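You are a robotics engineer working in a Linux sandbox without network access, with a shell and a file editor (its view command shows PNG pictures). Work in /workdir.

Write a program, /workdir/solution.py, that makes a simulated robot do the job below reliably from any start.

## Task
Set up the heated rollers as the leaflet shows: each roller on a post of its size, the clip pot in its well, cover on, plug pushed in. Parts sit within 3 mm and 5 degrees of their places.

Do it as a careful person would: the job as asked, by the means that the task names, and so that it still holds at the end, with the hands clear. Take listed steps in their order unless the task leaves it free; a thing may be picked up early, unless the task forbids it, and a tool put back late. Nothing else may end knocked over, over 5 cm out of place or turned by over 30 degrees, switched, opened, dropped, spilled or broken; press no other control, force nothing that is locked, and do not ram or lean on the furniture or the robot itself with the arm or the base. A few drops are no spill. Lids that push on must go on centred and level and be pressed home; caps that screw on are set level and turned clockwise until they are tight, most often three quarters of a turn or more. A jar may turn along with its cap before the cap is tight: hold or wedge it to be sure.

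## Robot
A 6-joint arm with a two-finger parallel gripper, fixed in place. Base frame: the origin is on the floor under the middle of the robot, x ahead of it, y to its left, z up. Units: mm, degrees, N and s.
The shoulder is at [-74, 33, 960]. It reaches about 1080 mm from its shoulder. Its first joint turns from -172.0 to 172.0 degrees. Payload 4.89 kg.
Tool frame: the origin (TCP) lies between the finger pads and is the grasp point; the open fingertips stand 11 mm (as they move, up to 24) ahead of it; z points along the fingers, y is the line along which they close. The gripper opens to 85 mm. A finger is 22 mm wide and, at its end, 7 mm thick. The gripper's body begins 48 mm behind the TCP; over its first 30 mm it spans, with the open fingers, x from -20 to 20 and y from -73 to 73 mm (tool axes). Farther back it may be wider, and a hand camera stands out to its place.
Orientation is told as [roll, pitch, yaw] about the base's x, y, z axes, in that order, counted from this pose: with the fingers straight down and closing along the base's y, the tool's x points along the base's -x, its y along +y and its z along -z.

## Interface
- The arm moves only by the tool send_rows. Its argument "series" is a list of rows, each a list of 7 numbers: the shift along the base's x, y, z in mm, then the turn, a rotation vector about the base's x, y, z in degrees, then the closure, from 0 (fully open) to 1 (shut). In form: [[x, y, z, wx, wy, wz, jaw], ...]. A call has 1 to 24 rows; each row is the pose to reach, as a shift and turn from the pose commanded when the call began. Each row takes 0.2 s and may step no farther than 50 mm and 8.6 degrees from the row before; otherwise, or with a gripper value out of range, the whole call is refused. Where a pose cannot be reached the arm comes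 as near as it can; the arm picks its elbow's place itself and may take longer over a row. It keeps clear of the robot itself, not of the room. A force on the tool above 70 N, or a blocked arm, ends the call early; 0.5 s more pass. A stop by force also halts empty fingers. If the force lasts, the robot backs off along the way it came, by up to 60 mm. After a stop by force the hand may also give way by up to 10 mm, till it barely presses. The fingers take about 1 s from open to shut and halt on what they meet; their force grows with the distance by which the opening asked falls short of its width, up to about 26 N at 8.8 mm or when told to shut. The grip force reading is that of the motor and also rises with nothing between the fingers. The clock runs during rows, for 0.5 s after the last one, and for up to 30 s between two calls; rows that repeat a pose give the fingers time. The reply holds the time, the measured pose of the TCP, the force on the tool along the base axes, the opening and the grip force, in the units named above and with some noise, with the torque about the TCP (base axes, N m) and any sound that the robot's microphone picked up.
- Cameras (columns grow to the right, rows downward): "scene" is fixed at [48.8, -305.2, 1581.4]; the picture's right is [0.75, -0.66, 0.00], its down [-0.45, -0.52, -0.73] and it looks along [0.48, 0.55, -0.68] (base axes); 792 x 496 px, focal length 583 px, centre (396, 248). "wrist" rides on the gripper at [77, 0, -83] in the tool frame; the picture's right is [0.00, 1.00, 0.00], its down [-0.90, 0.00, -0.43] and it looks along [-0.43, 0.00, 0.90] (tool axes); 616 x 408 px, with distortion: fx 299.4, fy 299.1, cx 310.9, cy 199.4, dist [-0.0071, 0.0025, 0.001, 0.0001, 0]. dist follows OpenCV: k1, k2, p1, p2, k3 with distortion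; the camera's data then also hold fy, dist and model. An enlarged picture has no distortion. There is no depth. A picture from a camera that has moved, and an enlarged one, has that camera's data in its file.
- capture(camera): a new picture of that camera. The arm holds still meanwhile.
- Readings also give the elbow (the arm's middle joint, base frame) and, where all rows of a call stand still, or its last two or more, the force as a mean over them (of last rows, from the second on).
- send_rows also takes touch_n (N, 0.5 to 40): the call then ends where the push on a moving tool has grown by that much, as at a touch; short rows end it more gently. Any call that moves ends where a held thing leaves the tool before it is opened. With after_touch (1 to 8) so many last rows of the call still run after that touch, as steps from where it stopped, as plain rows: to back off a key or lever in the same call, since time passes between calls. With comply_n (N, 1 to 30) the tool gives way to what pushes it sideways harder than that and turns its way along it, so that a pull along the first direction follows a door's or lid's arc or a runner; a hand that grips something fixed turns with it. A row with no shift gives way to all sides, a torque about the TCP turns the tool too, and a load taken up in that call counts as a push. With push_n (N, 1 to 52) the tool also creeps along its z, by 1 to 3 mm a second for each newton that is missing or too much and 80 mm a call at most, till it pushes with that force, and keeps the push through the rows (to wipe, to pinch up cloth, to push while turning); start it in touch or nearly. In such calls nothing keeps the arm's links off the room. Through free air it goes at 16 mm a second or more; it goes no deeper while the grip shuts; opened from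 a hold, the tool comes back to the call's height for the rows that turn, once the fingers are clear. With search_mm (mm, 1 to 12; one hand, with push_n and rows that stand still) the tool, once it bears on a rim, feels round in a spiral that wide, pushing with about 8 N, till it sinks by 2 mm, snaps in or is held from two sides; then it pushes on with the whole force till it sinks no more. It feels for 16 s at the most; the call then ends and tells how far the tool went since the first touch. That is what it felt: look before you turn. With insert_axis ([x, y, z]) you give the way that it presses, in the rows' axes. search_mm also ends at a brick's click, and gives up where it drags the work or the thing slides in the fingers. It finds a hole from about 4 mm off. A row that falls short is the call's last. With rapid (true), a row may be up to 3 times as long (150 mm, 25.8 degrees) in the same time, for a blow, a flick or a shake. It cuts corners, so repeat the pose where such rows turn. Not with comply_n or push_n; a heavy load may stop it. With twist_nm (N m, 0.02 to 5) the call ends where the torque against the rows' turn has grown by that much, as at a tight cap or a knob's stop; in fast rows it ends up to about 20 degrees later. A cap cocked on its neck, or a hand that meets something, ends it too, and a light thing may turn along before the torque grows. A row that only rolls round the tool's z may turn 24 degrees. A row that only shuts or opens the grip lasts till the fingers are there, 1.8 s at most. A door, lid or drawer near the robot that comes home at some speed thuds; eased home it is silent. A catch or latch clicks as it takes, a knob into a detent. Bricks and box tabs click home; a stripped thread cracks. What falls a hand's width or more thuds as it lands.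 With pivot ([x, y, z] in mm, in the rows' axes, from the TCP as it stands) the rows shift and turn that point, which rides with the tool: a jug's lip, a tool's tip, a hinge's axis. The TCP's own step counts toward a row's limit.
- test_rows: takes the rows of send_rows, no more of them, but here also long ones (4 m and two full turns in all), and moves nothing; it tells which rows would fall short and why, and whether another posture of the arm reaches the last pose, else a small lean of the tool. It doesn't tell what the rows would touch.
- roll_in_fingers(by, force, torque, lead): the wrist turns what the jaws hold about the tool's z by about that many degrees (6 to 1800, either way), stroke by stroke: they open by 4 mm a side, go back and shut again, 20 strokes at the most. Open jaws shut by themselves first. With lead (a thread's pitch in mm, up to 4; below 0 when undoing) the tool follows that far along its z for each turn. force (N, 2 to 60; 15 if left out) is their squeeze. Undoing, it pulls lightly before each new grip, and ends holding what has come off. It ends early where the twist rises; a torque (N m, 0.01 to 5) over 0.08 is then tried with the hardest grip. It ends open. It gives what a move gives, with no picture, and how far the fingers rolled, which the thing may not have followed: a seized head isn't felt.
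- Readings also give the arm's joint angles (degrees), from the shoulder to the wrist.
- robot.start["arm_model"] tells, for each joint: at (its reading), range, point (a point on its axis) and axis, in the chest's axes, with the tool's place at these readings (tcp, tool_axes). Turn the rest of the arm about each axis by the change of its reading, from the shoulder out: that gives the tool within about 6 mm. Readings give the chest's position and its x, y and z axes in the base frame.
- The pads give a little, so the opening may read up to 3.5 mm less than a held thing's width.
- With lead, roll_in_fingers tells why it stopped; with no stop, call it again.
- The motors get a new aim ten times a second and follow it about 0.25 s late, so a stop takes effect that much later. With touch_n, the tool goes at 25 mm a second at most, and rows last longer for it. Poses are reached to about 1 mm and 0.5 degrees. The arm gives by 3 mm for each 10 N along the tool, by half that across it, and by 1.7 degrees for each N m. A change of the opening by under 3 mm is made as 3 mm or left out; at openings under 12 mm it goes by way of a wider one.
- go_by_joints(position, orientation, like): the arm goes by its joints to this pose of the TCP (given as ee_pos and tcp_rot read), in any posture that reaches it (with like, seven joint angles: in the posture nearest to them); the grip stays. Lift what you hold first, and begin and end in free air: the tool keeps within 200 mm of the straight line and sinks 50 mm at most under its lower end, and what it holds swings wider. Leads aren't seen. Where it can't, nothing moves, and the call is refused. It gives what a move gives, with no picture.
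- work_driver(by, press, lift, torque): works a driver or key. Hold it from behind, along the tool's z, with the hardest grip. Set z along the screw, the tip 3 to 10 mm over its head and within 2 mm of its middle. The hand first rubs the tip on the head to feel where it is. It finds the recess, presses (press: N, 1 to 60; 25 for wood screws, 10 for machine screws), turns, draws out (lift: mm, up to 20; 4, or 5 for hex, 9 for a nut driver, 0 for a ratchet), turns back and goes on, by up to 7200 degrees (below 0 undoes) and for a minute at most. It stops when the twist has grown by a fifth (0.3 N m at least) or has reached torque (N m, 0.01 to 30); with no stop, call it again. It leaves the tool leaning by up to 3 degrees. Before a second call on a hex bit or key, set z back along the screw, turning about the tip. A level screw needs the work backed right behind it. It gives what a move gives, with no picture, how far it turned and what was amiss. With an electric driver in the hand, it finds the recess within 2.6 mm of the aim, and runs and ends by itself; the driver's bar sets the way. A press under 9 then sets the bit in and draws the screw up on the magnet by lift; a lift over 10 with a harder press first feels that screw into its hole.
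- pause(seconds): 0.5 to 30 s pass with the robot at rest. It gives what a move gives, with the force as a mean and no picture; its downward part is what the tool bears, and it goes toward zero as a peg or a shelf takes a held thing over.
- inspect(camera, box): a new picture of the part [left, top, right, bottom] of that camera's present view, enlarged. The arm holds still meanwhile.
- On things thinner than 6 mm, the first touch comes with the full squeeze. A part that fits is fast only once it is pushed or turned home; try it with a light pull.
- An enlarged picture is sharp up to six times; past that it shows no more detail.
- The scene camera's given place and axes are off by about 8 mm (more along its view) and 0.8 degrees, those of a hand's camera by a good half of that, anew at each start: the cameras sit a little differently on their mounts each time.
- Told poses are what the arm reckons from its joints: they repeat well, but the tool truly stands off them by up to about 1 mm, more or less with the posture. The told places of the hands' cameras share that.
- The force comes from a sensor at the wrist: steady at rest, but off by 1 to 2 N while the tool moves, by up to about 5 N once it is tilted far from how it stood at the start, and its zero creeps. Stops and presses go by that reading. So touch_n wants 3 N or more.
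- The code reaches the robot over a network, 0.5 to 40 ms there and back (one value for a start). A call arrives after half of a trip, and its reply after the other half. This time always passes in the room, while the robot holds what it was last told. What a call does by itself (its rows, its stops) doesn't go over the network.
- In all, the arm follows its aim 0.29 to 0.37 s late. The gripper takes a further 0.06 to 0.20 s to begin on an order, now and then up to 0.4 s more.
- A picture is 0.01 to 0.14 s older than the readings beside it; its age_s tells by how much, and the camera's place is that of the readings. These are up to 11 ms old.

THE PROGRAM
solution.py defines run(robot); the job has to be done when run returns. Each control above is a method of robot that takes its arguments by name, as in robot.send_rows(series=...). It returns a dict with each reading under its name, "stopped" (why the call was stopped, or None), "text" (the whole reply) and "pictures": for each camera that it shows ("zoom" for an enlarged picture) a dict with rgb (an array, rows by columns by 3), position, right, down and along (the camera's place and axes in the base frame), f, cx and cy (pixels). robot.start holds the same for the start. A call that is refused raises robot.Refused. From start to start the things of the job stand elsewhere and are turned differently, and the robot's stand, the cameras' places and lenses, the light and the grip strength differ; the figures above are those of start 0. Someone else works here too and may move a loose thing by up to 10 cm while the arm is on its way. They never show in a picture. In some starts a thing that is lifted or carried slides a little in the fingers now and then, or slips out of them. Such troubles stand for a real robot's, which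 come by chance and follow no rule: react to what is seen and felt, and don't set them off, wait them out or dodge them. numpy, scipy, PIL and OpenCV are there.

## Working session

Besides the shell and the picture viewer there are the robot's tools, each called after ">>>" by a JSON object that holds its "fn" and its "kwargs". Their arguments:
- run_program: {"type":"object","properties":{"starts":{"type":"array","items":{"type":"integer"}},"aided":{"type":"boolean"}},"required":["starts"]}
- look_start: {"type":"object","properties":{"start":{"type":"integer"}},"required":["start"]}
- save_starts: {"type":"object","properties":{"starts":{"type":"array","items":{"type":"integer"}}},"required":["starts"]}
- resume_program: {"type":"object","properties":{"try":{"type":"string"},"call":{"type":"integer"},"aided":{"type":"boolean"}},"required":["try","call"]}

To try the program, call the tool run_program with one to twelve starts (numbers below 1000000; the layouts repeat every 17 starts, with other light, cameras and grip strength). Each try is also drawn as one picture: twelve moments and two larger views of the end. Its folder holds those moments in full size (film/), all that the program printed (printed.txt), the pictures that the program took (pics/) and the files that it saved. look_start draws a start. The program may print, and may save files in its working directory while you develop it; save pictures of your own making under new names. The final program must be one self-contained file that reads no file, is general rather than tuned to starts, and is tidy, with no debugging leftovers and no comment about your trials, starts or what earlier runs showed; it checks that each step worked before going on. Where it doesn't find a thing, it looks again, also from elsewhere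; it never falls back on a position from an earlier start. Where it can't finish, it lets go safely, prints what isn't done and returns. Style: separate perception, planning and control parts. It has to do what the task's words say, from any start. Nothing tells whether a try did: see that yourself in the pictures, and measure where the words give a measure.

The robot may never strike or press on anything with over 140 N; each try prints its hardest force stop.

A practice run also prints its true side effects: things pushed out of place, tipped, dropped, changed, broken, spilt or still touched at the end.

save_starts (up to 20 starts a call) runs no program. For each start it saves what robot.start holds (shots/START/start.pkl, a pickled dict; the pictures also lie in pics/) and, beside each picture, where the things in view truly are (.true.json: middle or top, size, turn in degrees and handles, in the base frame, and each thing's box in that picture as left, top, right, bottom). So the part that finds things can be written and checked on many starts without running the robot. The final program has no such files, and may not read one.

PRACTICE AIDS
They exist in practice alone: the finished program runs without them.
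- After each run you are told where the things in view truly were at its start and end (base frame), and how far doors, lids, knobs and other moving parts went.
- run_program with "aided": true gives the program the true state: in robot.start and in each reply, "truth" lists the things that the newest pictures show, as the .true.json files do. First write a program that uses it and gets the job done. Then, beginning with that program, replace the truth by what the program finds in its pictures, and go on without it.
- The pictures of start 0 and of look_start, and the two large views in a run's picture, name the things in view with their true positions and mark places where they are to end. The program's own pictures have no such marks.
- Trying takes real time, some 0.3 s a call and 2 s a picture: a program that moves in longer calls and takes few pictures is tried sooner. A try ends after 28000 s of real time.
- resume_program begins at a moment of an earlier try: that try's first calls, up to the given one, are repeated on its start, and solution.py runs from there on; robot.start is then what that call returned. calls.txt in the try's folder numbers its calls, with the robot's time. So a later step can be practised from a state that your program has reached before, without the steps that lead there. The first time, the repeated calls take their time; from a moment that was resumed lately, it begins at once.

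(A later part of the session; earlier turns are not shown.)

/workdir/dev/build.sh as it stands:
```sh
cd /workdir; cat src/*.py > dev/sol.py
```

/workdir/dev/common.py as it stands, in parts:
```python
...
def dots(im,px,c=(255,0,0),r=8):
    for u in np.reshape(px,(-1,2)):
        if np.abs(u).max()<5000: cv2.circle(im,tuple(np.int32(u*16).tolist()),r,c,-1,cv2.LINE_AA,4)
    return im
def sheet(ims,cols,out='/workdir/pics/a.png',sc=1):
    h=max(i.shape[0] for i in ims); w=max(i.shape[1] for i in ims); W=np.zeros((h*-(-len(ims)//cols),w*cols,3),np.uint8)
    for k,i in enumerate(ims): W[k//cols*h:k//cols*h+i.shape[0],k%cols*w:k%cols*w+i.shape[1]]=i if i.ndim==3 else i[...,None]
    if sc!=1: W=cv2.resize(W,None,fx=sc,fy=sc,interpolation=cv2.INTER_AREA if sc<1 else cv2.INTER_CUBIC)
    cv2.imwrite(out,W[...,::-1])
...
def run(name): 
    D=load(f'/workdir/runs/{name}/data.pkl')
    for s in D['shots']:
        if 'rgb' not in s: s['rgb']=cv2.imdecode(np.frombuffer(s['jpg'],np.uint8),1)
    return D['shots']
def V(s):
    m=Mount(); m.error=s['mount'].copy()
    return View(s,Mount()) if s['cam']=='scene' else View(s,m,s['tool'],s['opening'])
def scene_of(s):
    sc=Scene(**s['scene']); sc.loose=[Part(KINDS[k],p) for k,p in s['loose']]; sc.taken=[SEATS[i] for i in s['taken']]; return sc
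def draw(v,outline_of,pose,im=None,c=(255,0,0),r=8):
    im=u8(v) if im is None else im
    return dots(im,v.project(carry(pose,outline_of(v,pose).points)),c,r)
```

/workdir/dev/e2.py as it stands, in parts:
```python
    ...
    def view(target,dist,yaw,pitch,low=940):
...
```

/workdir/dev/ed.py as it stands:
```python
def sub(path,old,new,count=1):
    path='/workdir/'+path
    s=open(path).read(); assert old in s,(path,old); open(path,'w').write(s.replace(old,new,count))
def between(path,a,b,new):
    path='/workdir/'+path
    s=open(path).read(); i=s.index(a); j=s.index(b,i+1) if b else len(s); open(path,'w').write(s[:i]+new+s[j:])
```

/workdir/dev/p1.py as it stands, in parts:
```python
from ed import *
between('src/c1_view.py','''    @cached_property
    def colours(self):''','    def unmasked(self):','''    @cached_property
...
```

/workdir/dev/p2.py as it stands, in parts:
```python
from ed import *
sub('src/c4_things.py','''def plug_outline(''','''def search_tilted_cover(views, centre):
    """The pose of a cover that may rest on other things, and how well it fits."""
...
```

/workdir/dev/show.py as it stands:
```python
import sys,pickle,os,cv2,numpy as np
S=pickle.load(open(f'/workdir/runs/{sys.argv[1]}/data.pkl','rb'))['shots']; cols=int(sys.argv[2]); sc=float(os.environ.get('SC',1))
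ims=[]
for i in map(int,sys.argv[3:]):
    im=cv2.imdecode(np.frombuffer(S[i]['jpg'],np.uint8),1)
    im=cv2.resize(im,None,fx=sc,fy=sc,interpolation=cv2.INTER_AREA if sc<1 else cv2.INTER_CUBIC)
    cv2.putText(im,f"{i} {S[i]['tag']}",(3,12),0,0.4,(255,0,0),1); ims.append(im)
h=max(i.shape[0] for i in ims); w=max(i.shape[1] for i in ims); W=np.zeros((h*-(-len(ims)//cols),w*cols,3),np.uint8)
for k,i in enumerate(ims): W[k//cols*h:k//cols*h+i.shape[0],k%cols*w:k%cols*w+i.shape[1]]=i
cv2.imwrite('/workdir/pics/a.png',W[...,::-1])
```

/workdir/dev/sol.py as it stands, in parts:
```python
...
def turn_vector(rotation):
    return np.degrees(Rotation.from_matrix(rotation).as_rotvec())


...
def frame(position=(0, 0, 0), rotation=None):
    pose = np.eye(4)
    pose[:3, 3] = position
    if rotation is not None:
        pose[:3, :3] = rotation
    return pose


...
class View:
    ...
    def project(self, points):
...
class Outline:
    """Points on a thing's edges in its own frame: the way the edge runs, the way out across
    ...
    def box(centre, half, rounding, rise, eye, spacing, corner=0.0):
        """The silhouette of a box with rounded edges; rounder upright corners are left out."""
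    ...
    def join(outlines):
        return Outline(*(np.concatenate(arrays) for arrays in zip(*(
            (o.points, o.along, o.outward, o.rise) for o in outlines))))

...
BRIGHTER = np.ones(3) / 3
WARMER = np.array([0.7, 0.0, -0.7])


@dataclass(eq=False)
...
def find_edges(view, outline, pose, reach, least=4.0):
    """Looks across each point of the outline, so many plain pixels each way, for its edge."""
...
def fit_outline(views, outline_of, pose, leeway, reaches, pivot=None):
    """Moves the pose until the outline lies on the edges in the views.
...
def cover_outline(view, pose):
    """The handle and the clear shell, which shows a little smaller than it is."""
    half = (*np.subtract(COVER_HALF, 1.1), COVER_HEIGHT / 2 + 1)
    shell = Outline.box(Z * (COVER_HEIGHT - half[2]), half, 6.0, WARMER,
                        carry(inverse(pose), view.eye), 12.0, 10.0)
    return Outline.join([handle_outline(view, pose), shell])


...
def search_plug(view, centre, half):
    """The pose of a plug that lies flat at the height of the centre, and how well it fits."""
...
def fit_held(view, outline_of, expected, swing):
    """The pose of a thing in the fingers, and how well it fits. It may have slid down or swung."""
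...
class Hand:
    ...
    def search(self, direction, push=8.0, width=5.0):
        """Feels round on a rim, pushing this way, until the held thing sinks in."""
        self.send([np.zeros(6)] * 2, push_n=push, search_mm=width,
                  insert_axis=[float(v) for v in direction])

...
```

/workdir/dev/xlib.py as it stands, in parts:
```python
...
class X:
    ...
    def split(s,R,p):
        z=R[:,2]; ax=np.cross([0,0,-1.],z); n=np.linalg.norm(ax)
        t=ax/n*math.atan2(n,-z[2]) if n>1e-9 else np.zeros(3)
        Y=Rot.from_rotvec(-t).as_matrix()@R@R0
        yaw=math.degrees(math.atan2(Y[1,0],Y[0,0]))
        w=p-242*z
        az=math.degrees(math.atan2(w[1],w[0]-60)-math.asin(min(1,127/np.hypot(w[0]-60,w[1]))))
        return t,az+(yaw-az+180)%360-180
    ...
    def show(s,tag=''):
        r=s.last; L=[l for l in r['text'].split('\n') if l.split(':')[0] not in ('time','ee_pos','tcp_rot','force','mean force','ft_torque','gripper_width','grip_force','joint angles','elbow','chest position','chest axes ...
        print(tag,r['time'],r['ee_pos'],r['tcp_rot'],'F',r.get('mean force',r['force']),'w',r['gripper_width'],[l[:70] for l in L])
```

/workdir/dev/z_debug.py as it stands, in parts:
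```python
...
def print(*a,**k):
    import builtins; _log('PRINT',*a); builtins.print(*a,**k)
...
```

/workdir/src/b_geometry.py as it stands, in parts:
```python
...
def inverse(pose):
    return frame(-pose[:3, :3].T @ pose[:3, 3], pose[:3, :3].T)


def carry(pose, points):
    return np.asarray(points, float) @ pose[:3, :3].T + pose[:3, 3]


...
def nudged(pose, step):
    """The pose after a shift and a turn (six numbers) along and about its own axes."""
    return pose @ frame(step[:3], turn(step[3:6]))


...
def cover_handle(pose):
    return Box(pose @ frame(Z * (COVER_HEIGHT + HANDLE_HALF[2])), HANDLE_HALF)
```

>>> {"fn": "run_program", "kwargs": {"starts": [0,2,4,7,8,14], "aided": true}}

```text
start 0: the program ran to its end; ended at 427 s after 252 calls; force stops 0; side effects: none; picture: runs/011_start0/film.png
truly, at the start (base frame, mm): large hair roller middle [594.0, 748.0, 779.0], turned 125.0 degrees; large hair roller middle [632.0, 658.0, 779.0], turned -90.0 degrees; large hair roller middle [500.0, 591.0, 779.0], turned -90.0 degrees; large hair roller middle [583.0, 577.0, 779.0], turned 86.0 degrees; medium hair roller middle [380.0, 695.0, 771.0], turned -53.0 degrees; medium hair roller middle [572.0, 509.0, 779.0], turned 31.0 degrees; medium hair roller middle [645.0, 512.0, 779.0], turned -155.0 degrees; medium hair roller middle [566.0, 658.0, 779.0], turned -90.0 degrees; small hair roller middle [500.0, 658.0, 779.0], turned -90.0 degrees; small hair roller middle [510.0, 497.0, 779.0], turned 36.0 degrees; small hair roller middle [769.0, 667.0, 752.0], turned 89.0 degrees; small hair roller middle [632.0, 591.0, 779.0], turned -90.0 degrees; clip pot middle [708.0, 521.0, 778.0], turned -90.0 degrees; roller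 cover middle [561.0, -45.0, 791.0], turned 2.0 degrees; heater plug middle [704.0, 90.0, 748.0], turned 90.0 degrees
truly, at the end (base frame, mm): large hair roller middle [600.0, 423.0, 829.0], turned 91.0 degrees; large hair roller middle [601.0, 368.0, 829.0], turned -120.0 degrees; large hair roller middle [601.0, 311.0, 829.0], turned -120.0 degrees; large hair roller middle [601.0, 255.0, 829.0], turned 71.0 degrees; medium hair roller middle [551.0, 367.0, 829.0], turned -83.0 degrees; medium hair roller middle [552.0, 423.0, 829.0], turned 16.0 degrees; medium hair roller middle [552.0, 311.0, 829.0], turned -170.0 degrees; medium hair roller middle [552.0, 255.0, 829.0], turned -90.0 degrees; small hair roller middle [507.0, 255.0, 829.0], turned 20.0 degrees; small hair roller middle [507.0, 423.0, 829.0], turned 75.0 degrees; clip pot middle [555.0, 202.0, 820.0], turned -120.0 degrees; roller cover middle [555.0, 311.0, 841.0], turned -90.0 degrees; heater plug middle [585.0, 156.0, 764.0], turned 1.0 degrees; roller heater middle [555.0, 310.0, 793.0], turned -90.0 degrees; heater cord middle [821.0, 49.0, 772.0]; roller leaflet middle [887.0, 346.0, 873.0], turned -85.0 degrees
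Done: rollers and pot seated, cover on, plug in.

start 2: the program ran to its end; ended at 380 s after 234 calls; force stops 0; side effects: none; picture: runs/011_start2/film.png
truly, at the start (base frame, mm): large hair roller middle [664.0, 506.0, 779.0], turned -111.0 degrees; large hair roller middle [732.0, 408.0, 779.0], turned -90.0 degrees; large hair roller middle [600.0, 342.0, 779.0], turned -90.0 degrees; large hair roller middle [661.0, 307.0, 779.0], turned -8.0 degrees; medium hair roller middle [483.0, 469.0, 771.0], turned -175.0 degrees; medium hair roller middle [678.0, 228.0, 776.0], turned -163.0 degrees; medium hair roller middle [746.0, 243.0, 779.0], turned -87.0 degrees; medium hair roller middle [666.0, 408.0, 779.0], turned -90.0 degrees; small hair roller middle [600.0, 408.0, 779.0], turned -90.0 degrees; small hair roller middle [600.0, 274.0, 779.0], turned -90.0 degrees; small hair roller middle [696.0, 455.0, 779.0], turned -170.0 degrees; small hair roller middle [727.0, 311.0, 779.0], turned 105.0 degrees; clip pot middle [820.0, 396.0, 778.0], turned -153.0 degrees; roller cover middle [588.0, -299.0, 791.0], turned 92.0 degrees; heater plug middle [804.0, -160.0, 748.0], turned 90.0 degrees; roller heater middle [655.0, 60.0, 793.0], turned -90.0 degrees
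truly, at the end (base frame, mm): large hair roller middle [701.0, 5.0, 829.0], turned -125.0 degrees; large hair roller middle [701.0, 117.0, 829.0], turned -122.0 degrees; large hair roller middle [701.0, 173.0, 829.0], turned -105.0 degrees; large hair roller middle [701.0, 61.0, 829.0], turned -8.0 degrees; medium hair roller middle [652.0, 5.0, 829.0], turned 170.0 degrees; medium hair roller middle [652.0, 173.0, 829.0], turned -103.0 degrees; medium hair roller middle [652.0, 61.0, 829.0], turned -133.0 degrees; medium hair roller middle [652.0, 117.0, 829.0], turned -120.0 degrees; small hair roller middle [607.0, 5.0, 829.0], turned -105.0 degrees; small hair roller middle [607.0, 117.0, 829.0], turned -105.0 degrees; small hair roller middle [606.0, 61.0, 829.0], turned 160.0 degrees; small hair roller middle [607.0, 173.0, 829.0], turned 90.0 degrees; clip pot middle [654.0, -48.0, 820.0], turned 161.0 degrees; roller cover middle [654.0, 61.0, 841.0], turned 90.0 degrees; heater plug middle [685.0, -94.0, 764.0], turned 0.0 degrees; roller heater middle [655.0, 60.0, 793.0], turned -90.0 degrees
Looking again: a large roller is not where it was seen.
Done: rollers and pot seated, cover on, plug in.

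start 4: the program ran to its end; ended at 430 s after 266 calls; force stops 0; side effects: none; picture: runs/011_start4/film.png
truly, at the start (base frame, mm): large hair roller middle [653.0, 736.0, 779.0], turned -26.0 degrees; large hair roller middle [632.0, 659.0, 779.0], turned -90.0 degrees; large hair roller middle [502.0, 611.0, 779.0], turned 167.0 degrees; large hair roller middle [566.0, 592.0, 779.0], turned -90.0 degrees; medium hair roller middle [402.0, 707.0, 771.0], turned -69.0 degrees; medium hair roller middle [566.0, 525.0, 779.0], turned -90.0 degrees; medium hair roller middle [632.0, 525.0, 779.0], turned -90.0 degrees; medium hair roller middle [566.0, 659.0, 779.0], turned -90.0 degrees; small hair roller middle [500.0, 659.0, 779.0], turned -90.0 degrees; small hair roller middle [504.0, 498.0, 779.0], turned 56.0 degrees; small hair roller middle [707.0, 728.0, 779.0], turned -5.0 degrees; small hair roller middle [635.0, 609.0, 779.0], turned 77.0 degrees; clip pot middle [770.0, 501.0, 775.0], turned 76.0 degrees; roller cover middle [512.0, -70.0, 791.0], turned 177.0 degrees; heater plug middle [703.0, 90.0, 748.0], turned 90.0 degrees
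truly, at the end (base frame, mm): large hair roller middle [601.0, 424.0, 829.0], turned -86.0 degrees; large hair roller middle [601.0, 312.0, 829.0], turned -90.0 degrees; large hair roller middle [601.0, 368.0, 829.0], turned 167.0 degrees; large hair roller middle [601.0, 256.0, 829.0], turned -90.0 degrees; medium hair roller middle [551.0, 367.0, 829.0], turned -98.0 degrees; medium hair roller middle [552.0, 312.0, 829.0], turned -120.0 degrees; medium hair roller middle [551.0, 423.0, 829.0], turned -105.0 degrees; medium hair roller middle [551.0, 255.0, 829.0], turned -90.0 degrees; small hair roller middle [507.0, 311.0, 829.0], turned -120.0 degrees; small hair roller middle [507.0, 256.0, 829.0], turned 71.0 degrees; small hair roller middle [507.0, 423.0, 829.0], turned -49.0 degrees; small hair roller middle [507.0, 367.0, 829.0], turned 63.0 degrees; clip pot middle [555.0, 202.0, 820.0], turned 53.0 degrees; roller cover middle [554.0, 310.0, 841.0], turned -90.0 degrees; heater plug middle [585.0, 156.0, 764.0], turned 2.0 degrees; roller heater middle [555.0, 310.0, 793.0], turned -90.0 degrees
Looking again: the plug is not to be seen.
Done: rollers and pot seated, cover on, plug in.

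start 7: the program ran to its end; ended at 513 s after 313 calls; force stops 0; side effects: none; picture: runs/011_start7/film.png
truly, at the start (base frame, mm): large hair roller middle [669.0, -72.0, 779.0], turned -143.0 degrees; large hair roller middle [682.0, -141.0, 779.0], turned -90.0 degrees; large hair roller middle [538.0, -195.0, 779.0], turned 103.0 degrees; large hair roller middle [616.0, -208.0, 779.0], turned -90.0 degrees; medium hair roller middle [467.0, -105.0, 771.0], turned 61.0 degrees; medium hair roller middle [603.0, -322.0, 776.0], turned -85.0 degrees; medium hair roller middle [707.0, -292.0, 779.0], turned -173.0 degrees; medium hair roller middle [600.0, -262.0, 779.0], turned -9.0 degrees; small hair roller middle [610.0, -153.0, 779.0], turned -50.0 degrees; small hair roller middle [530.0, -276.0, 779.0], turned -3.0 degrees; small hair roller middle [749.0, -50.0, 779.0], turned 172.0 degrees; small hair roller middle [559.0, -326.0, 775.0], turned -103.0 degrees; clip pot middle [750.0, -200.0, 778.0], turned 65.0 degrees; roller cover middle [671.0, -838.0, 791.0], turned 178.0 degrees; heater plug middle [754.0, -710.0, 748.0], turned 90.0 degrees; roller board middle [655.0, -175.0, 744.0], turned -90.0 degrees
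truly, at the end (base frame, mm): large hair roller middle [651.0, -544.0, 829.0], turned -157.0 degrees; large hair roller middle [651.0, -432.0, 829.0], turned -120.0 degrees; large hair roller middle [652.0, -489.0, 829.0], turned 90.0 degrees; large hair roller middle [651.0, -376.0, 829.0], turned -75.0 degrees; medium hair roller middle [602.0, -489.0, 829.0], turned 45.0 degrees; medium hair roller middle [602.0, -377.0, 829.0], turned 17.0 degrees; medium hair roller middle [602.0, -545.0, 829.0], turned -173.0 degrees; medium hair roller middle [602.0, -433.0, 829.0], turned -23.0 degrees; small hair roller middle [558.0, -488.0, 829.0], turned -79.0 degrees; small hair roller middle [557.0, -433.0, 829.0], turned -18.0 degrees; small hair roller middle [557.0, -377.0, 829.0], turned -36.0 degrees; roller cover middle [673.0, -837.0, 791.0], turned 163.0 degrees; heater plug middle [754.0, -710.0, 748.0], turned 90.0 degrees; roller heater middle [605.0, -490.0, 793.0], turned -90.0 degrees; blue towel middle [476.0, -1186.0, 745.0], its own corners [[471.0, -1241.0, 748.0], [341.0, -1355.0, 743.0], [584.0, -1357.0, 743.0], [629.0, -1058.0, 743.0]], 72% lying open; heater cord middle [965.0, -780.0, 760.0]
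Looking again: the cover has shifted in the fingers.
Looking again: the cover has shifted in the fingers.
Looking again: the cover is not where it was seen.
Looking again: the cover is not where it was seen.
Looking again: the cover has shifted in the fingers.
Looking again: the cover is not where it was seen.
Looking again: the cover is not where it was seen.
Not done, as too many steps failed: cover, plug.

start 8: the program ran to its end; ended at 440 s after 251 calls; force stops 0; side effects: none; picture: runs/011_start8/film.png
truly, at the start (base frame, mm): large hair roller middle [731.0, 533.0, 779.0], turned -30.0 degrees; large hair roller middle [632.0, 558.0, 779.0], turned -90.0 degrees; large hair roller middle [500.0, 491.0, 779.0], turned -90.0 degrees; large hair roller middle [566.0, 491.0, 779.0], turned -90.0 degrees; medium hair roller middle [436.0, 639.0, 771.0], turned 40.0 degrees; medium hair roller middle [549.0, 400.0, 779.0], turned -22.0 degrees; medium hair roller middle [632.0, 392.0, 779.0], turned -33.0 degrees; medium hair roller middle [566.0, 558.0, 779.0], turned -90.0 degrees; small hair roller middle [499.0, 540.0, 779.0], turned -116.0 degrees; small hair roller middle [490.0, 412.0, 779.0], turned 118.0 degrees; small hair roller middle [709.0, 434.0, 779.0], turned 12.0 degrees; small hair roller middle [632.0, 491.0, 779.0], turned -90.0 degrees; clip pot middle [704.0, 713.0, 762.0], turned 171.0 degrees; roller cover middle [533.0, -127.0, 791.0], turned -97.0 degrees; heater plug middle [704.0, -10.0, 748.0], turned 90.0 degrees
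truly, at the end (base frame, mm): large hair roller middle [601.0, 156.0, 829.0], turned -30.0 degrees; large hair roller middle [601.0, 211.0, 829.0], turned -120.0 degrees; large hair roller middle [601.0, 324.0, 829.0], turned -90.0 degrees; large hair roller middle [601.0, 267.0, 829.0], turned -120.0 degrees; medium hair roller middle [552.0, 267.0, 829.0], turned 9.0 degrees; medium hair roller middle [552.0, 155.0, 829.0], turned -22.0 degrees; medium hair roller middle [552.0, 323.0, 829.0], turned -3.0 degrees; medium hair roller middle [552.0, 211.0, 829.0], turned -135.0 degrees; small hair roller middle [507.0, 323.0, 829.0], turned -130.0 degrees; small hair roller middle [507.0, 267.0, 829.0], turned 104.0 degrees; small hair roller middle [507.0, 211.0, 829.0], turned -2.0 degrees; small hair roller middle [507.0, 155.0, 829.0], turned -105.0 degrees; clip pot middle [555.0, 101.0, 820.0], turned -149.0 degrees; roller cover middle [554.0, 211.0, 841.0], turned -90.0 degrees; heater plug middle [585.0, 56.0, 764.0], turned 1.0 degrees; roller heater middle [555.0, 210.0, 793.0], turned -90.0 degrees
Done: rollers and pot seated, cover on, plug in.

start 14: the program ran to its end; ended at 575 s after 310 calls; force stops 0; side effects: none; picture: runs/011_start14/film.png
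truly, at the start (base frame, mm): large hair roller middle [784.0, 750.0, 758.0], turned -3.0 degrees; large hair roller middle [726.0, 592.0, 779.0], turned -2.0 degrees; large hair roller middle [600.0, 541.0, 779.0], turned -90.0 degrees; large hair roller middle [666.0, 541.0, 779.0], turned -90.0 degrees; medium hair roller middle [534.0, 680.0, 756.0], turned 88.0 degrees; medium hair roller middle [662.0, 428.0, 777.0], turned -6.0 degrees; medium hair roller middle [747.0, 447.0, 779.0], turned -133.0 degrees; medium hair roller middle [666.0, 608.0, 779.0], turned -90.0 degrees; small hair roller middle [606.0, 599.0, 779.0], turned 44.0 degrees; small hair roller middle [600.0, 474.0, 779.0], turned -90.0 degrees; small hair roller middle [717.0, 747.0, 752.0], turned 3.0 degrees; small hair roller middle [732.0, 541.0, 779.0], turned -90.0 degrees; clip pot middle [807.0, 569.0, 778.0], turned -95.0 degrees; roller cover middle [612.0, -79.0, 791.0], turned -71.0 degrees; heater plug middle [804.0, 40.0, 748.0], turned 90.0 degrees
truly, at the end (base frame, mm): large hair roller middle [701.0, 373.0, 829.0], turned -12.0 degrees; large hair roller middle [701.0, 261.0, 829.0], turned -2.0 degrees; large hair roller middle [700.0, 317.0, 829.0], turned -90.0 degrees; large hair roller middle [701.0, 205.0, 829.0], turned -90.0 degrees; medium hair roller middle [652.0, 261.0, 829.0], turned -39.0 degrees; medium hair roller middle [652.0, 373.0, 829.0], turned 50.0 degrees; medium hair roller middle [652.0, 317.0, 829.0], turned -133.0 degrees; medium hair roller middle [652.0, 205.0, 829.0], turned -90.0 degrees; small hair roller middle [607.0, 205.0, 829.0], turned 15.0 degrees; small hair roller middle [607.0, 317.0, 829.0], turned -105.0 degrees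; small hair roller middle [607.0, 373.0, 829.0], turned 13.0 degrees; small hair roller middle [607.0, 261.0, 829.0], turned -105.0 degrees; clip pot middle [655.0, 151.0, 820.0], turned -170.0 degrees; roller cover middle [655.0, 260.0, 841.0], turned 90.0 degrees; heater plug middle [685.0, 106.0, 764.0], turned 1.0 degrees; roller heater middle [655.0, 260.0, 793.0], turned -90.0 degrees
Done: rollers and pot seated, cover on, plug in.
```

```bash
cd /workdir
cat > dev/dig.py <<'EOF'
import sys,glob,re,numpy as np
np.set_printoptions(precision=1,suppress=True)
for f in sorted(glob.glob(f'/workdir/runs/{sys.argv[1]}*/log.txt')):
    L=open(f).read().splitlines(); o=[]
    def vec(l,k=0): return np.array(re.findall(r'\[([^\]]*)\]',l)[k].split(),float)
    for key in ('fit held','track_heater','confirm_part','sight_thing','cover_is_on'):
        R=[l for l in L if key in l and 'share' in l]
        if R: o.append(f"{key.split()[-1][:7]} {min(float(l.split()[-1]) for l in R):.2f}/{max(np.linalg.norm(vec(l)) for l in R):.1f}")
    R=[l for l in L if 'sighted' in l]; o.append(f"sight {min(float(re.search(r'] ([0-9.]+)',l)[1]) for l in R):.2f}")
    P=[l for l in L if 'plug_is_in' in l and 'share' in l]; o.append('plug '+' '.join(f"{l.split()[-1]}/{np.linalg.norm(vec(l)):.1f}" for l in P))
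    print(f.split('/')[-2],' '.join(o),'aside',sum('aside' in l for l in L),'search',sum('search_mm' in l for l in L),'slides',[round(float(np.linalg.norm(vec(l))),1) for l in L if 'fit held' in l and np.linalg.norm(vec(l))>3],'stray',[l.split()[-1] for l in L if 'stray' in l],L[-1].split(None,1)[1])
    for l in L:
        if ('PRINT' in l and 'Done' not in l) or 'Error' in l or ('heard' in l and 'snap' not in l): print('     ',l[:150])
EOF
python3 dev/dig.py 011; awk '/TAKE cover/{f=1} f' runs/011_start4/log.txt | cut -c1-170
```

```text
011_start0 held 0.76/1.8 track_h 0.64/0.8 confirm 0.62/0.8 sight_t 0.92/0.4 cover_i 0.93/1.0 sight 0.67 plug 0.12/1.5 0.58/0.8 aside 2 search 0 slides [] stray [] real 606 cpu 29
011_start14 held 0.65/1.8 track_h 0.45/0.8 confirm 0.56/1.1 sight_t 0.49/0.6 cover_i 0.85/1.0 sight 0.61 plug 0.13/1.2 0.58/0.3 aside 5 search 0 slides [] stray [] real 788 cpu 48
011_start2 held 0.69/2.2 track_h 0.64/1.0 confirm 0.58/2.1 sight_t 0.87/1.0 cover_i 0.90/1.4 sight 0.65 plug 0.12/1.3 0.62/0.4 aside 0 search 0 slides [] stray [] real 544 cpu 26
        55.4 PRINT Looking again: a large roller is not where it was seen.
011_start4 held 0.46/1.4 track_h 0.48/1.1 confirm 0.59/1.3 sight_t 0.79/0.7 cover_i 0.75/1.4 sight 0.58 plug 0.08/1.3 0.10/1.5 0.60/0.7 aside 1 search 0 slides [] stray [] real 603 cpu 27
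       388.2 PRINT Looking again: the plug is not to be seen.
011_start7 held 0.11/13.3 track_h 0.50/0.5 confirm 0.61/1.1 sight_t 0.38/3.2 cover_i 0.18/4.0 sight 0.55 plug  aside 1 search 0 slides [3.6, 3.2, 13.3] stray [] real 734 cpu 34
       364.4 PRINT Looking again: the cover has shifted in the fingers.
       407.6 PRINT Looking again: the cover has shifted in the fingers.
       440.1 PRINT Looking again: the cover is not where it was seen.
       449.1 PRINT Looking again: the cover is not where it was seen.
       469.7 PRINT Looking again: the cover has shifted in the fingers.
       502.7 PRINT Looking again: the cover is not where it was seen.
       511.9 PRINT Looking again: the cover is not where it was seen.
       513.2 PRINT Not done, as too many steps failed: cover, plug.
011_start8 held 0.76/2.0 track_h 0.56/0.8 confirm 0.58/1.3 sight_t 0.70/1.0 cover_i 0.84/0.9 sight 0.58 plug 0.13/1.4 0.60/0.9 aside 2 search 0 slides [] stray [] real 618 cpu 30
 356.0 TAKE cover [381.1 -43.8   0. ] home [ 0.   0.  49.5] slant 0 tilt 0 cost 4.6
 361.1    send 16 {'touch_n': 6.0}  F [0.  0.5 0.6] [380.6 -43.6 108.1] 
 364.3    took 16.0
 368.2 #59 line_up
 368.2    fit held [-0.  -0.8 -0.9] [ 0. -0.  0.] share 0.46
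 368.2    fit track_heater [-0.5 -0.2  0. ] [ 0.  0. -0.] share 0.61
 371.5    send 6 {'touch_n': 7.0} stopped in row 6: the force on the tool changed by as much a F [ 0.6  0.8 -2.3] [  0.3  -1.1 158.4] 
 373.2    send 5 {'touch_n': 10.0} stopped in row 5: the force on the tool changed by as much a F [ 0.1  0.5 -2.2] [  0.3  -1.  158.4] 
 373.2    release, off [ 0.3  0.2 -1.2] [-0.1 -0.1  0.1]
 375.9 #60 put_cover_on
 375.9    fit cover_is_on [ 1.  -0.5  0.8] [-0.1 -0.4 -0.1] share 0.75
 377.9 #61 look_at_inlet
 377.9    fit track_heater [ 0.7 -0.7 -0. ] [0.  0.  0.2] share 0.52
 377.9    fit plug_is_in [-1.1 -0.7 -0. ] [ 0.   0.  -0.2] share 0.08
 380.1 #62 find_plug
 381.7 #63 find_plug
 383.5 #64 find_plug
 385.6 #65 find_plug
 388.2 #66 find_plug
 388.2 PRINT Looking again: the plug is not to be seen.
 391.7 #67 look_at_inlet
 391.7    fit track_heater [0.2 0.  0. ] [0.  0.  0.1] share 0.55
 391.7    fit plug_is_in [-1.3 -0.8  0. ] [ 0.   0.  -0.3] share 0.10
 393.9 #68 find_plug
 396.4 #69 sight_thing
 396.4    fit sight_thing [-0.1  0.6  0. ] [ 0.   0.  -0.7] share 0.93
 396.4 TAKE plug [221.6 155.1   8.5] home [160.  30.  24.] slant 20 tilt 20 cost 11.3
 400.0    send 8 {'touch_n': 6.0}  F [0.9 2.9 0.6] [221.6 164.8  28.7] 
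 402.4    took 24.2
 405.6 #70 push_home
 405.6    fit held [-0.3 -0.1  0.3] [ 0.   0.6 -0. ] share 0.93
 408.9    send 12 {'touch_n': 6.0}  F [ 0.5 -1.8 -1.7] [187.8  30.1  44.4] 
 414.2    send 7 {'touch_n': 10.0}  F [-0.8 -4.  -1.6] [177.1  29.8  44.6] 
 416.5    send 8 {'touch_n': 25.0}  F [ -1.9 -13.4  -3.9] [170.4  29.8  44.6] ['heard: snap']
 416.5    release, off [-1.  -0.3  0. ] [ 0.4 -0.4  0.1]
 426.7 #71 look_at_inlet
 426.7    fit track_heater [-0.2 -0.1  0. ] [ 0.   0.  -0.1] share 0.50
 429.9 #72 review_heater
 429.9    fit track_heater [-0.4  1.   0. ] [ 0.   0.  -0.2] share 0.86
 429.9    fit plug_is_in [-0.7  0.2 -0. ] [0.  0.  0.9] share 0.60
 429.9 PRINT Done: rollers and pot seated, cover on, plug in.
 429.9 real 603 cpu 27
```

```bash
cd /workdir && awk '/TAKE cover/{f=1} f' runs/011_start7/log.txt | head -42| cut -c1-170
```

```text
 353.3 TAKE cover [346.9  63.1   0. ] home [ 0.   0.  49.5] slant 50 tilt 50 cost 13.0
 358.3    send 16 {'touch_n': 6.0}  F [ 0.6  1.2 -0.9] [342.7  51.5 108.3] 
 360.9    took 16.0
 364.4 #59 line_up
 364.4    fit held [ 1.7 -0.2  0.7] [ 0. -0. -0.] share 0.25
 364.4 PRINT Looking again: the cover has shifted in the fingers.
 373.2    send 21 {'touch_n': 4.0} stopped in row 21: the force on the tool changed by as much  F [ 0.5  0.8 -2.9] [343.5  51.5 114.5] 
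 373.2    release, off [-195.9   51.5  300.6] [-56.   -0.1 -46.8]
 379.0 #60 review_heater
 379.0    fit track_heater [ 0.2 -0.4  0. ] [0.  0.  0.1] share 0.77
 379.0    fit cover_is_on [ 0.4 -1.5  3. ] [-1.2  0.2  0. ] share 0.25
 380.3 #61 find_cover
 383.4 #62 find_cover
 387.6 #63 find_cover
 387.6    fit cover_is_on [-1.2 -0.5  1.9] [-1.9 -1.7  0. ] share 0.18
 390.7 #64 find_cover
 393.1 #65 review_heater
 393.1    fit track_heater [0.1 0.5 0. ] [ 0.   0.  -0.1] share 0.91
 396.1 #66 sight_thing
 396.1    fit sight_thing [ 1.8  0.7 -0. ] [ 0.   0.  -0.3] share 0.55
 396.1 TAKE cover [347.7  64.    0. ] home [ 0.   0.  49.5] slant 50 tilt 50 cost 14.0
 401.1    send 16 {'touch_n': 6.0}  F [ 0.6  0.6 -0.6] [343.3  52.6 107.9] 
 404.2    took 16.0
 407.6 #67 line_up
 407.6    fit held [1.6 0.1 1.4] [ 0. -0.  0.] share 0.25
 407.6 PRINT Looking again: the cover has shifted in the fingers.
 416.1    send 21 {'touch_n': 4.0}  F [ 0.9  1.1 -4.1] [343.9  52.  112.9] 
 417.2    send 3 {'touch_n': 4.0} stopped in row 3: the force on the tool changed by as much a F [ 0.3  0.6 -3.2] [343.8  52.  111.4] 
 417.2    release, off [-193.7   52.   302.9] [-55.8  -0.2 -46.6]
 423.1 #68 review_heater
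 423.1    fit track_heater [ 0.  -0.4  0. ] [ 0.  0. -0.] share 0.92
 423.1    fit cover_is_on [ 0.4 -1.2  2. ] [-1.1  0.5  0.1] share 0.22
 424.4 #69 find_cover
 427.4 #70 find_cover
 431.7 #71 find_cover
 431.7    fit cover_is_on [-1.6 -0.4 -3.6] [-3.2 -1.4  0.1] share 0.20
 434.9 #72 find_cover
 437.1 #73 review_heater
 437.1    fit track_heater [-0.3  0.3  0. ] [ 0.  0. -0.] share 0.90
 440.1 #74 sight_thing
 440.1    fit sight_thing [ 3.2  0.3 -0. ] [0.  0.  0.2] share 0.39
 440.1 PRINT Looking again: the cover is not where it was seen.
```

```bash
cd /workdir && cat > dev/t3.py <<'EOF'
from common import *
S=run('011_start7'); S4=run('011_start4'); ims=[]
for i in (58,59,74):
    s=S[i]; v=V(s); p=v.tool@inverse(s['held'][1]) if s['held'] else s['scene']['loose_cover']
    ims.append(draw(v,cover_outline,p,s['rgb'].copy()))
ims+=[S4[i]['rgb'] for i in (62,70,71)]
sheet(ims,3)
EOF
cd dev && python3 t3.py
```

```text
(no output)
```

View /workdir/pics/a.png

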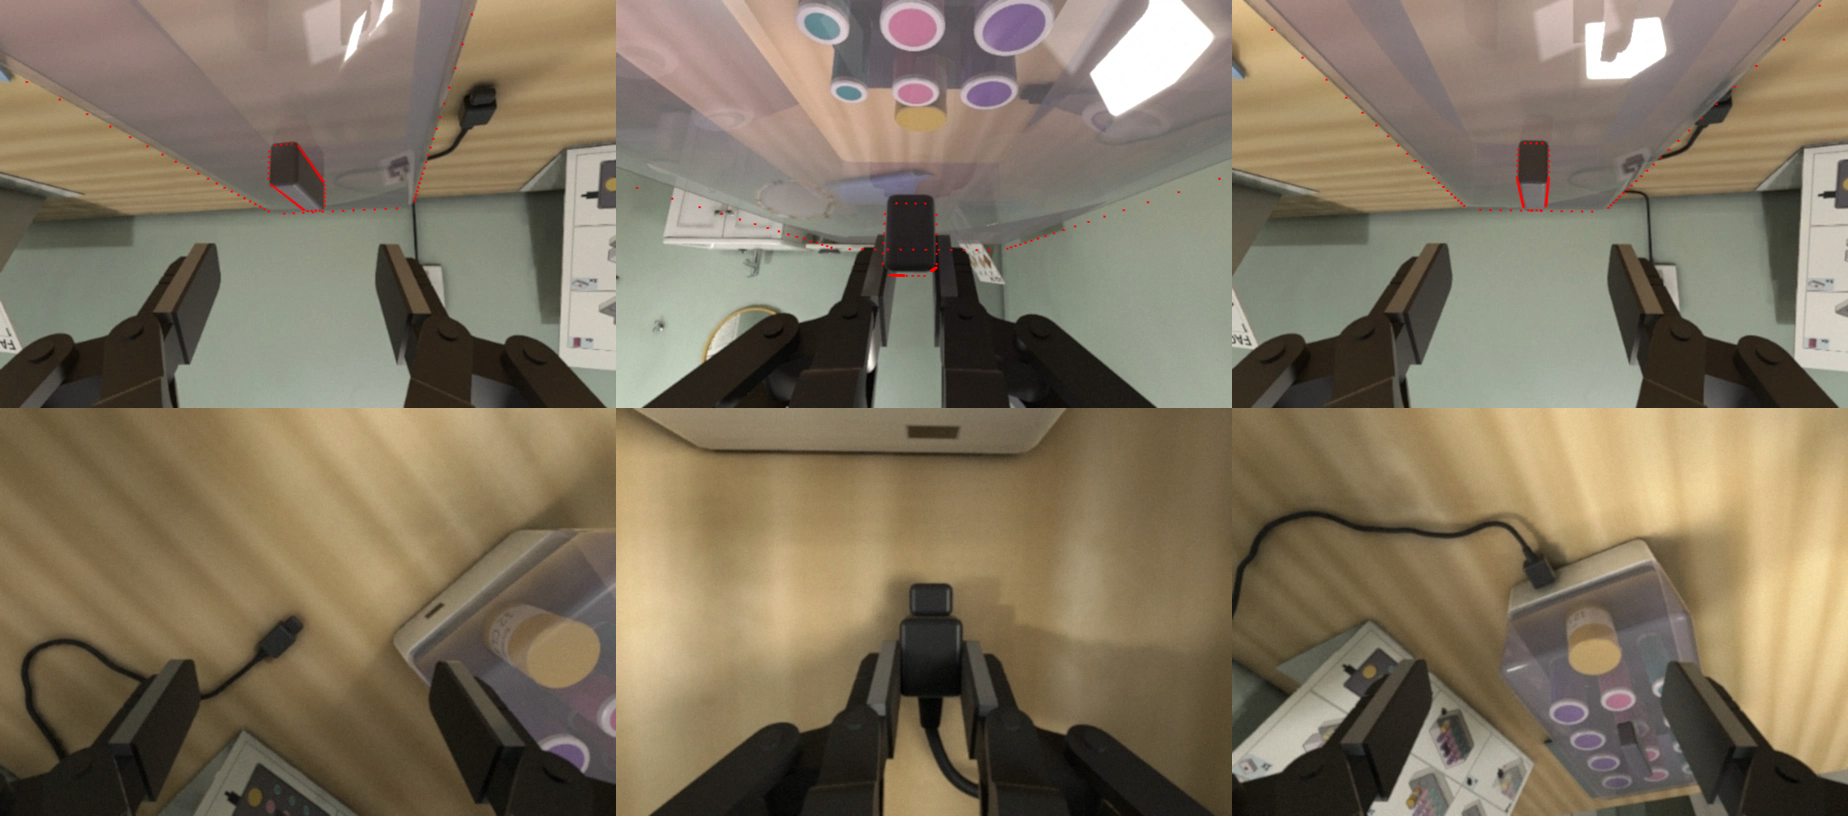

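```bash
cd /workdir && cat > dev/p3.py <<'EOF'
from ed import *
sub('src/c1_view.py','WARMER = np.array([0.7, 0.0, -0.7])\n','WARMER = np.array([0.7, 0.0, -0.7])\nLESS_VIOLET = np.array([0.0, 1.2, -1.2])\n')
sub('src/c4_things.py','half, 6.0, WARMER,','half, 6.0, LESS_VIOLET,')
EOF
cd dev && python3 p3.py; cat > t4.py <<'EOF'
from common import *
import sol
for name in sorted(os.listdir('/workdir/runs')):
    if name[:3] not in('010','011') or name=='010_start15': continue
    S=run(name)
    for i,s in enumerate(S[:110]):
        if s['held'] and s['held'][0]=='cover':
            v=V(s); e=v.tool@inverse(s['held'][1]); o=[]
            for sw in (0,4):
                p,sh=fit_held(v,cover_outline,e,sw); piv=v.tool@frame(Z*12); d=inverse(e)@p
                o+=[d[:3,3].round(1),turn_vector(d[:3,:3]).round(1),round(sh,2)]
            print(name,i,*o)
        if s['tag']=='sight_thing' and not s['scene']['covered']:
            v=V(s); e=s['scene']['loose_cover']; p,sh=fit_outline([v],cover_outline,e,(5,5,0,0,0,4),(10,5,2.5,1.5)); t=[t for t in s['truth'] if 'cover' in t['name']][0]
            print(name,i,'   sight',round(sh,2),(p[:2,3]-t['centre'][:2]).round(1),(e[:2,3]-t['centre'][:2]).round(1))
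        if s['tag']=='find_plug':
            sc=scene_of(s); t=[t for t in s['truth'] if 'plug' in t['name']]
            if t:
                c=np.array(t[0]['centre']); c[2]=sc.table; p,sh=search_plug(V(s),c+(20,30,0),170); print(name,i,'      plug',round(sh,2),None if p is None else (p[:2,3]-c[:2]).round(1))
EOF
python3 t4.py
```

```text
010_start1 54    sight 0.91 [-0.5  0.4] [1.6 0.3]
010_start1 55 [-0.   0.1 -4.3] [ 0.   0.  -0.1] 0.66 [-0.   0.1 -4.3] [-0. -0. -0.] 0.67
010_start1 56 [1.1 0.1 0.1] [ 0.  0. -0.] 0.45 [ 2.9 -0.2 -0.5] [-0.  -2.1 -0. ] 0.58
010_start5 55    sight 0.81 [-0.3  0.2] [1.2 0.6]
010_start5 56 [-0.2 -0.1 -1.5] [ 0.  -0.   0.1] 0.51 [-0.2 -0.2 -1.3] [-0.  -0.1  0. ] 0.51
010_start5 57 [-0.1  0.2  3.9] [ 0.  0. -0.] 0.46 [-0.1 -0.1  3.8] [-0.1 -0.2 -0. ] 0.53
011_start0 55    sight 0.88 [-0.4 -0.1] [-0.   0.1]
011_start0 56 [0.  0.4 0.3] [0.  0.  0.1] 0.82 [ 0.   0.5 -0. ] [0.  0.3 0.1] 0.89
011_start0 59       plug 0.75 [6.9 0.6]
011_start14 70    sight 0.8 [0.4 0.5] [-0.1  0.1]
011_start14 71 [ 0.1 -0.3  0.6] [-0.   0.  -0.2] 0.67 [ 0.  -0.5  0.5] [-0.1 -0.2 -0.1] 0.71
011_start14 75       plug 0.62 [ 6.3 -0.1]
011_start2 56    sight 0.86 [ 0.3 -0.6] [-0.4  0.1]
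011_start2 57 [ 0.   0.6 -1.1] [-0. -0.  0.] 0.73 [ 0.1  0.3 -1.1] [-0.2  0.  -0. ] 0.83
011_start2 60       plug 0.73 [6.1 0.4]
011_start4 58    sight 0.78 [ 0.7 -1.2] [ 1.3 -1.6]
011_start4 59 [-0.   0.7  0.9] [ 0. -0.  0.] 0.44 [-0.   0.7  0.5] [-0.  -0.5  0.1] 0.46
011_start4 62       plug 0.68 [ 8.6 -0.2]
011_start4 63       plug 0.58 [ 3.5 -0.4]
011_start4 64       plug 0.0 None
011_start4 65       plug 0.86 [ 8.3 -0.2]
011_start4 66       plug 0.0 None
011_start4 68       plug 0.71 [ 8.3 -0.3]
011_start7 58    sight 0.47 [-4.   1.7] [-2.2  1. ]
011_start7 59 [ 0.   0.  -1.6] [ 0. -0. -0.] 0.24 [ 0.4  0.2 -2.7] [ 0.  -1.1 -0. ] 0.17
011_start7 66    sight 0.48 [-4.6  0.7] [-2.5  0.9]
011_start7 67 [-0.  -0.1 -2.1] [-0.  0. -0.] 0.23 [-0.1 -0.1 -4.1] [-0.   0.6 -0. ] 0.19
011_start7 74    sight 0.35 [-4.6  1.6] [-1.5  0.8]
011_start7 77    sight 0.42 [-4.6  1.2] [-2.2  1.1]
011_start7 80    sight 0.44 [-4.7  1.6] [-2.   1.2]
011_start7 81 [ -0.    0.2 -13.2] [0.1 0.  0. ] 0.1 [-0.3  0.  -1.1] [0.  1.6 0. ] 0.16
011_start7 88    sight 0.32 [-5.   0.8] [-2.   0.8]
011_start7 91    sight 0.35 [-5.   0.8] [-2.5  0.6]
011_start8 56    sight 0.86 [0.6 0.6] [0.2 0.3]
011_start8 57 [ 0.  -0.4 -0.5] [-0.  0. -0.] 0.81 [ 0.1 -0.4 -0.6] [-0.  -0.2  0. ] 0.83
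011_start8 60       plug 0.52 [1.9 0.4]
011_start8 61       plug 0.96 [6.6 0.4]
```

```bash
cd /workdir && cat > dev/t3.py <<'EOF'
from common import *
S=run('011_start7'); ims=[]
for i in (59,67,81):
    s=S[i]; v=V(s); e=v.tool@inverse(s['held'][1])
    best=max((fit_outline([v],cover_outline,nudged(e,(dx,0,dz,0,0,0)),(4,0.4,4,0.3,3,0.3),(14,7,4,2,1.5),v.tool@frame(Z*12)) for dx in(-4,0,4) for dz in (-6,-3,0,3)),key=lambda f:f[1])
    p=best[0]; d=inverse(e)@p; print(d[:3,3],turn_vector(d[:3,:3]),best[1],carry(inverse(p),v.eye))
    im=cv2.resize(s['rgb'],None,fx=2,fy=2,interpolation=cv2.INTER_CUBIC)
    ed=find_edges(v,cover_outline(v,p),p,3)
    dots(im,(v.project(carry(p,cover_outline(v,p).points))+0.5)*2-0.5,(255,0,0),14); dots(im,(ed.pixels+0.5)*2-0.5,(0,255,0),14)
    im[cv2.resize(v.clear,None,fx=2,fy=2)<0.5,2]+=40
    ims.append(im[280:620])
sheet(ims,1)
EOF
cd dev && python3 t3.py
```

```text
[-5.65 -0.06 -1.58] [-0.02  0.32 -0.  ] 0.2807017543859649 [-118.63    4.47  103.94]
[-2.61  0.17 -2.06] [ 0.02 -0.36  0.03] 0.25 [127.18  -4.47 104.58]
[ 3.35  0.15 -0.34] [0.03 0.64 0.01] 0.26785714285714285 [119.21  -4.38 104.6 ]
```

View /workdir/pics/a.png

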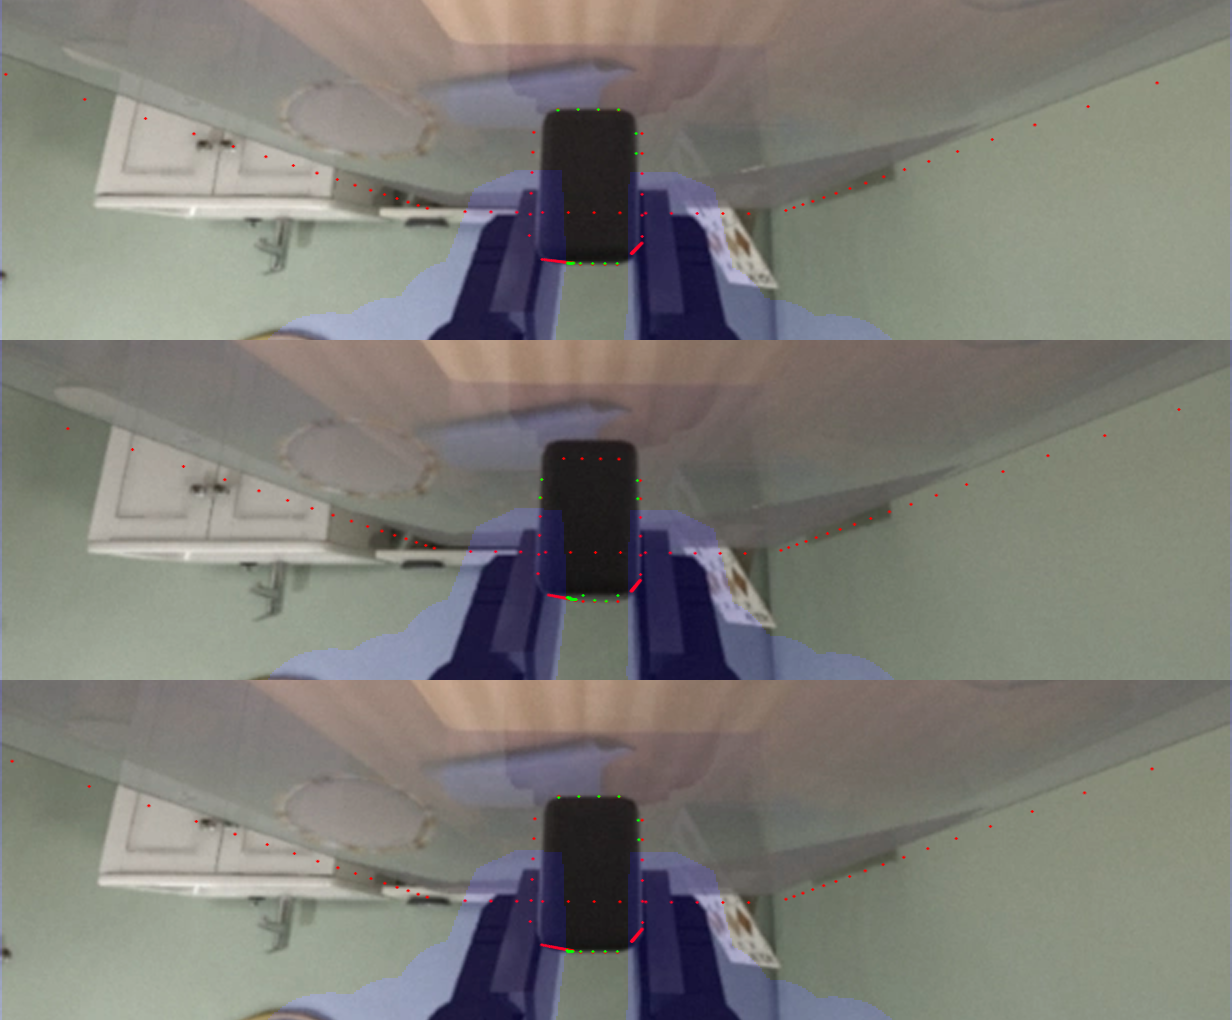

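```bash
cd /workdir && cat > dev/t5.py <<'EOF'
from common import *
data=[]
for name in sorted(os.listdir('/workdir/runs')):
    if name[:3] not in('010','011') or name=='010_start15': continue
    S=run(name)
    for i,s in enumerate(S[:82]):
        sc=scene_of(s) if s['scene']['heater'] is not None else None
        if s['held'] and s['held'][0]=='cover' and (name[:3]=='011'): data.append((name,i,V(s),s['tool']@inverse(s['held'][1]),(1,1,2,.3,.5,.3)))
        if s['tag']=='sight_thing' and not sc.covered: data.append((name,i,V(s),sc.loose_cover,(2,2,1.5,0,0,1)))
        if s['tag'] in('put_cover_on','confirm_cover'): data.append((name,i,V(s),sc.cover_seat,(2,2,1.5,0,0,1)))
print(len(data))
def mko(P):
    hx,hy,top,r,hb,hr,hl,hw=P
    def o(view,pose):
        eye=carry(inverse(pose),view.eye)
        return Outline.join([Outline.box(Z*(103+hb)/2,(hl,hw,(103-hb)/2),hr,BRIGHTER,eye,2.5),Outline.box(Z*(top-2)/2,(hx,hy,(top+2)/2),r,LESS_VIOLET,eye,12.0,10.0)])
    return o
def score(P,show=False):
    o=mko(P); t=[]
    for name,i,v,p,lee in data:
        f=fit_outline([v],o,p,lee,(8,4,2,1.5),cover_handle(p).pose); t.append(f[1])
        if show: print(name,i,round(f[1],2),(inverse(p)@f[0])[:3,3].round(1),turn_vector((inverse(p)@f[0])[:3,:3]).round(1))
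    return np.mean(t)
best=None
for P in ([143.9,76.9,81,6,81,3,35,8],[145,78,78,4,78,3,35,8],[145,78,78,6,78,3,35,8],[145,78,79,6,79,3,35,8],[144,77,78,4,78,3,35,8],[145,78,77,3,78,3,35,8],[144.5,77.5,78,3,78,3,35,8]):
    s=score(P); print(P,round(s,3))
    if best is None or s>best[0]: best=(s,list(P))
for step in (1,0.5,0.5):
    for k in range(8):
        for d in (step,-step):
            P=list(best[1]); P[k]+=d*(0.5 if k>5 else 1); s=score(P)
            if s>best[0]: best=(s,P); break
    print(best)
score(best[1],True)
EOF
cd dev && python3 t5.py
```

```text
27
[143.9, 76.9, 81, 6, 81, 3, 35, 8] 0.676
[145, 78, 78, 4, 78, 3, 35, 8] 0.71
[145, 78, 78, 6, 78, 3, 35, 8] 0.679
[145, 78, 79, 6, 79, 3, 35, 8] 0.71
[144, 77, 78, 4, 78, 3, 35, 8] 0.672
[145, 78, 77, 3, 78, 3, 35, 8] 0.702
[144.5, 77.5, 78, 3, 78, 3, 35, 8] 0.711
(np.float64(0.7112085972237755), [144.5, 77.5, 78, 3, 78, 3, 35, 8])
(np.float64(0.7213382781018608), [144.5, 77.5, 78, 3, 78.5, 3, 35.25, 8])
(np.float64(0.7213382781018608), [144.5, 77.5, 78, 3, 78.5, 3, 35.25, 8])
010_start1 54 0.95 [ 0.9  0.2 -0.3] [0.  0.  0.9]
010_start1 57 0.72 [0.8 0.1 0.1] [0.  0.  0.1]
010_start5 55 0.93 [-0.4 -0.2 -0.7] [ 0.  0. -0.]
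010_start5 58 0.73 [ 0.5  0.3 -0.1] [ 0.   0.  -0.2]
011_start0 55 0.98 [ 0.6 -0.1 -0.5] [ 0.   0.  -0.1]
011_start0 56 0.88 [-0.3  0.4  0.2] [-0.1  0.2  0.1]
011_start0 57 0.98 [ 0.3 -0.   0.2] [0.  0.  0.2]
011_start14 70 0.88 [-0.7 -0.6 -0.2] [0. 0. 0.]
011_start14 71 0.73 [ 0.3 -0.7  0.6] [-0.1 -0.3  0. ]
011_start14 72 0.84 [-0.6  0.3  0. ] [0.  0.  0.1]
011_start2 56 0.9 [-0.4 -0.7 -0.4] [0.  0.  0.1]
011_start2 57 0.9 [ 0.6  0.2 -0.7] [-0.2 -0.  -0.1]
011_start2 58 0.9 [-0.4  0.1  0.2] [0. 0. 0.]
011_start4 58 0.85 [-0.1 -0.4 -0.3] [0.  0.  0.1]
011_start4 59 0.67 [0.3 0.7 0.9] [-0.2 -0.2 -0. ]
011_start4 60 0.74 [ 0.1 -0.4  0.1] [ 0.   0.  -0.2]
011_start7 58 0.57 [ 2.6 -0.7  0.3] [ 0.   0.  -0.3]
011_start7 59 0.26 [-0.1 -0.6 -1.7] [-0.   0.1  0. ]
011_start7 66 0.55 [-2.2  0.6  0.6] [ 0.   0.  -0.2]
011_start7 67 0.24 [ 0.1  0.6 -2.2] [ 0.  -0.2  0. ]
011_start7 74 0.55 [-2.1  0.2  0.1] [ 0.   0.  -0.1]
011_start7 77 0.49 [-2.2  0.6  0.4] [ 0.  0. -0.]
011_start7 80 0.58 [-2.   0.4  0.4] [ 0.   0.  -0.1]
011_start7 81 0.12 [-0.   0.4  0.7] [ 0. -0.  0.]
011_start8 56 0.91 [-0.8 -0.3 -0.6] [ 0.   0.  -0.1]
011_start8 57 0.79 [ 0.7 -0.4 -0.3] [-0.  -0.2  0. ]
011_start8 58 0.83 [ 0.2 -0.5  0.4] [0. 0. 0.]
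```

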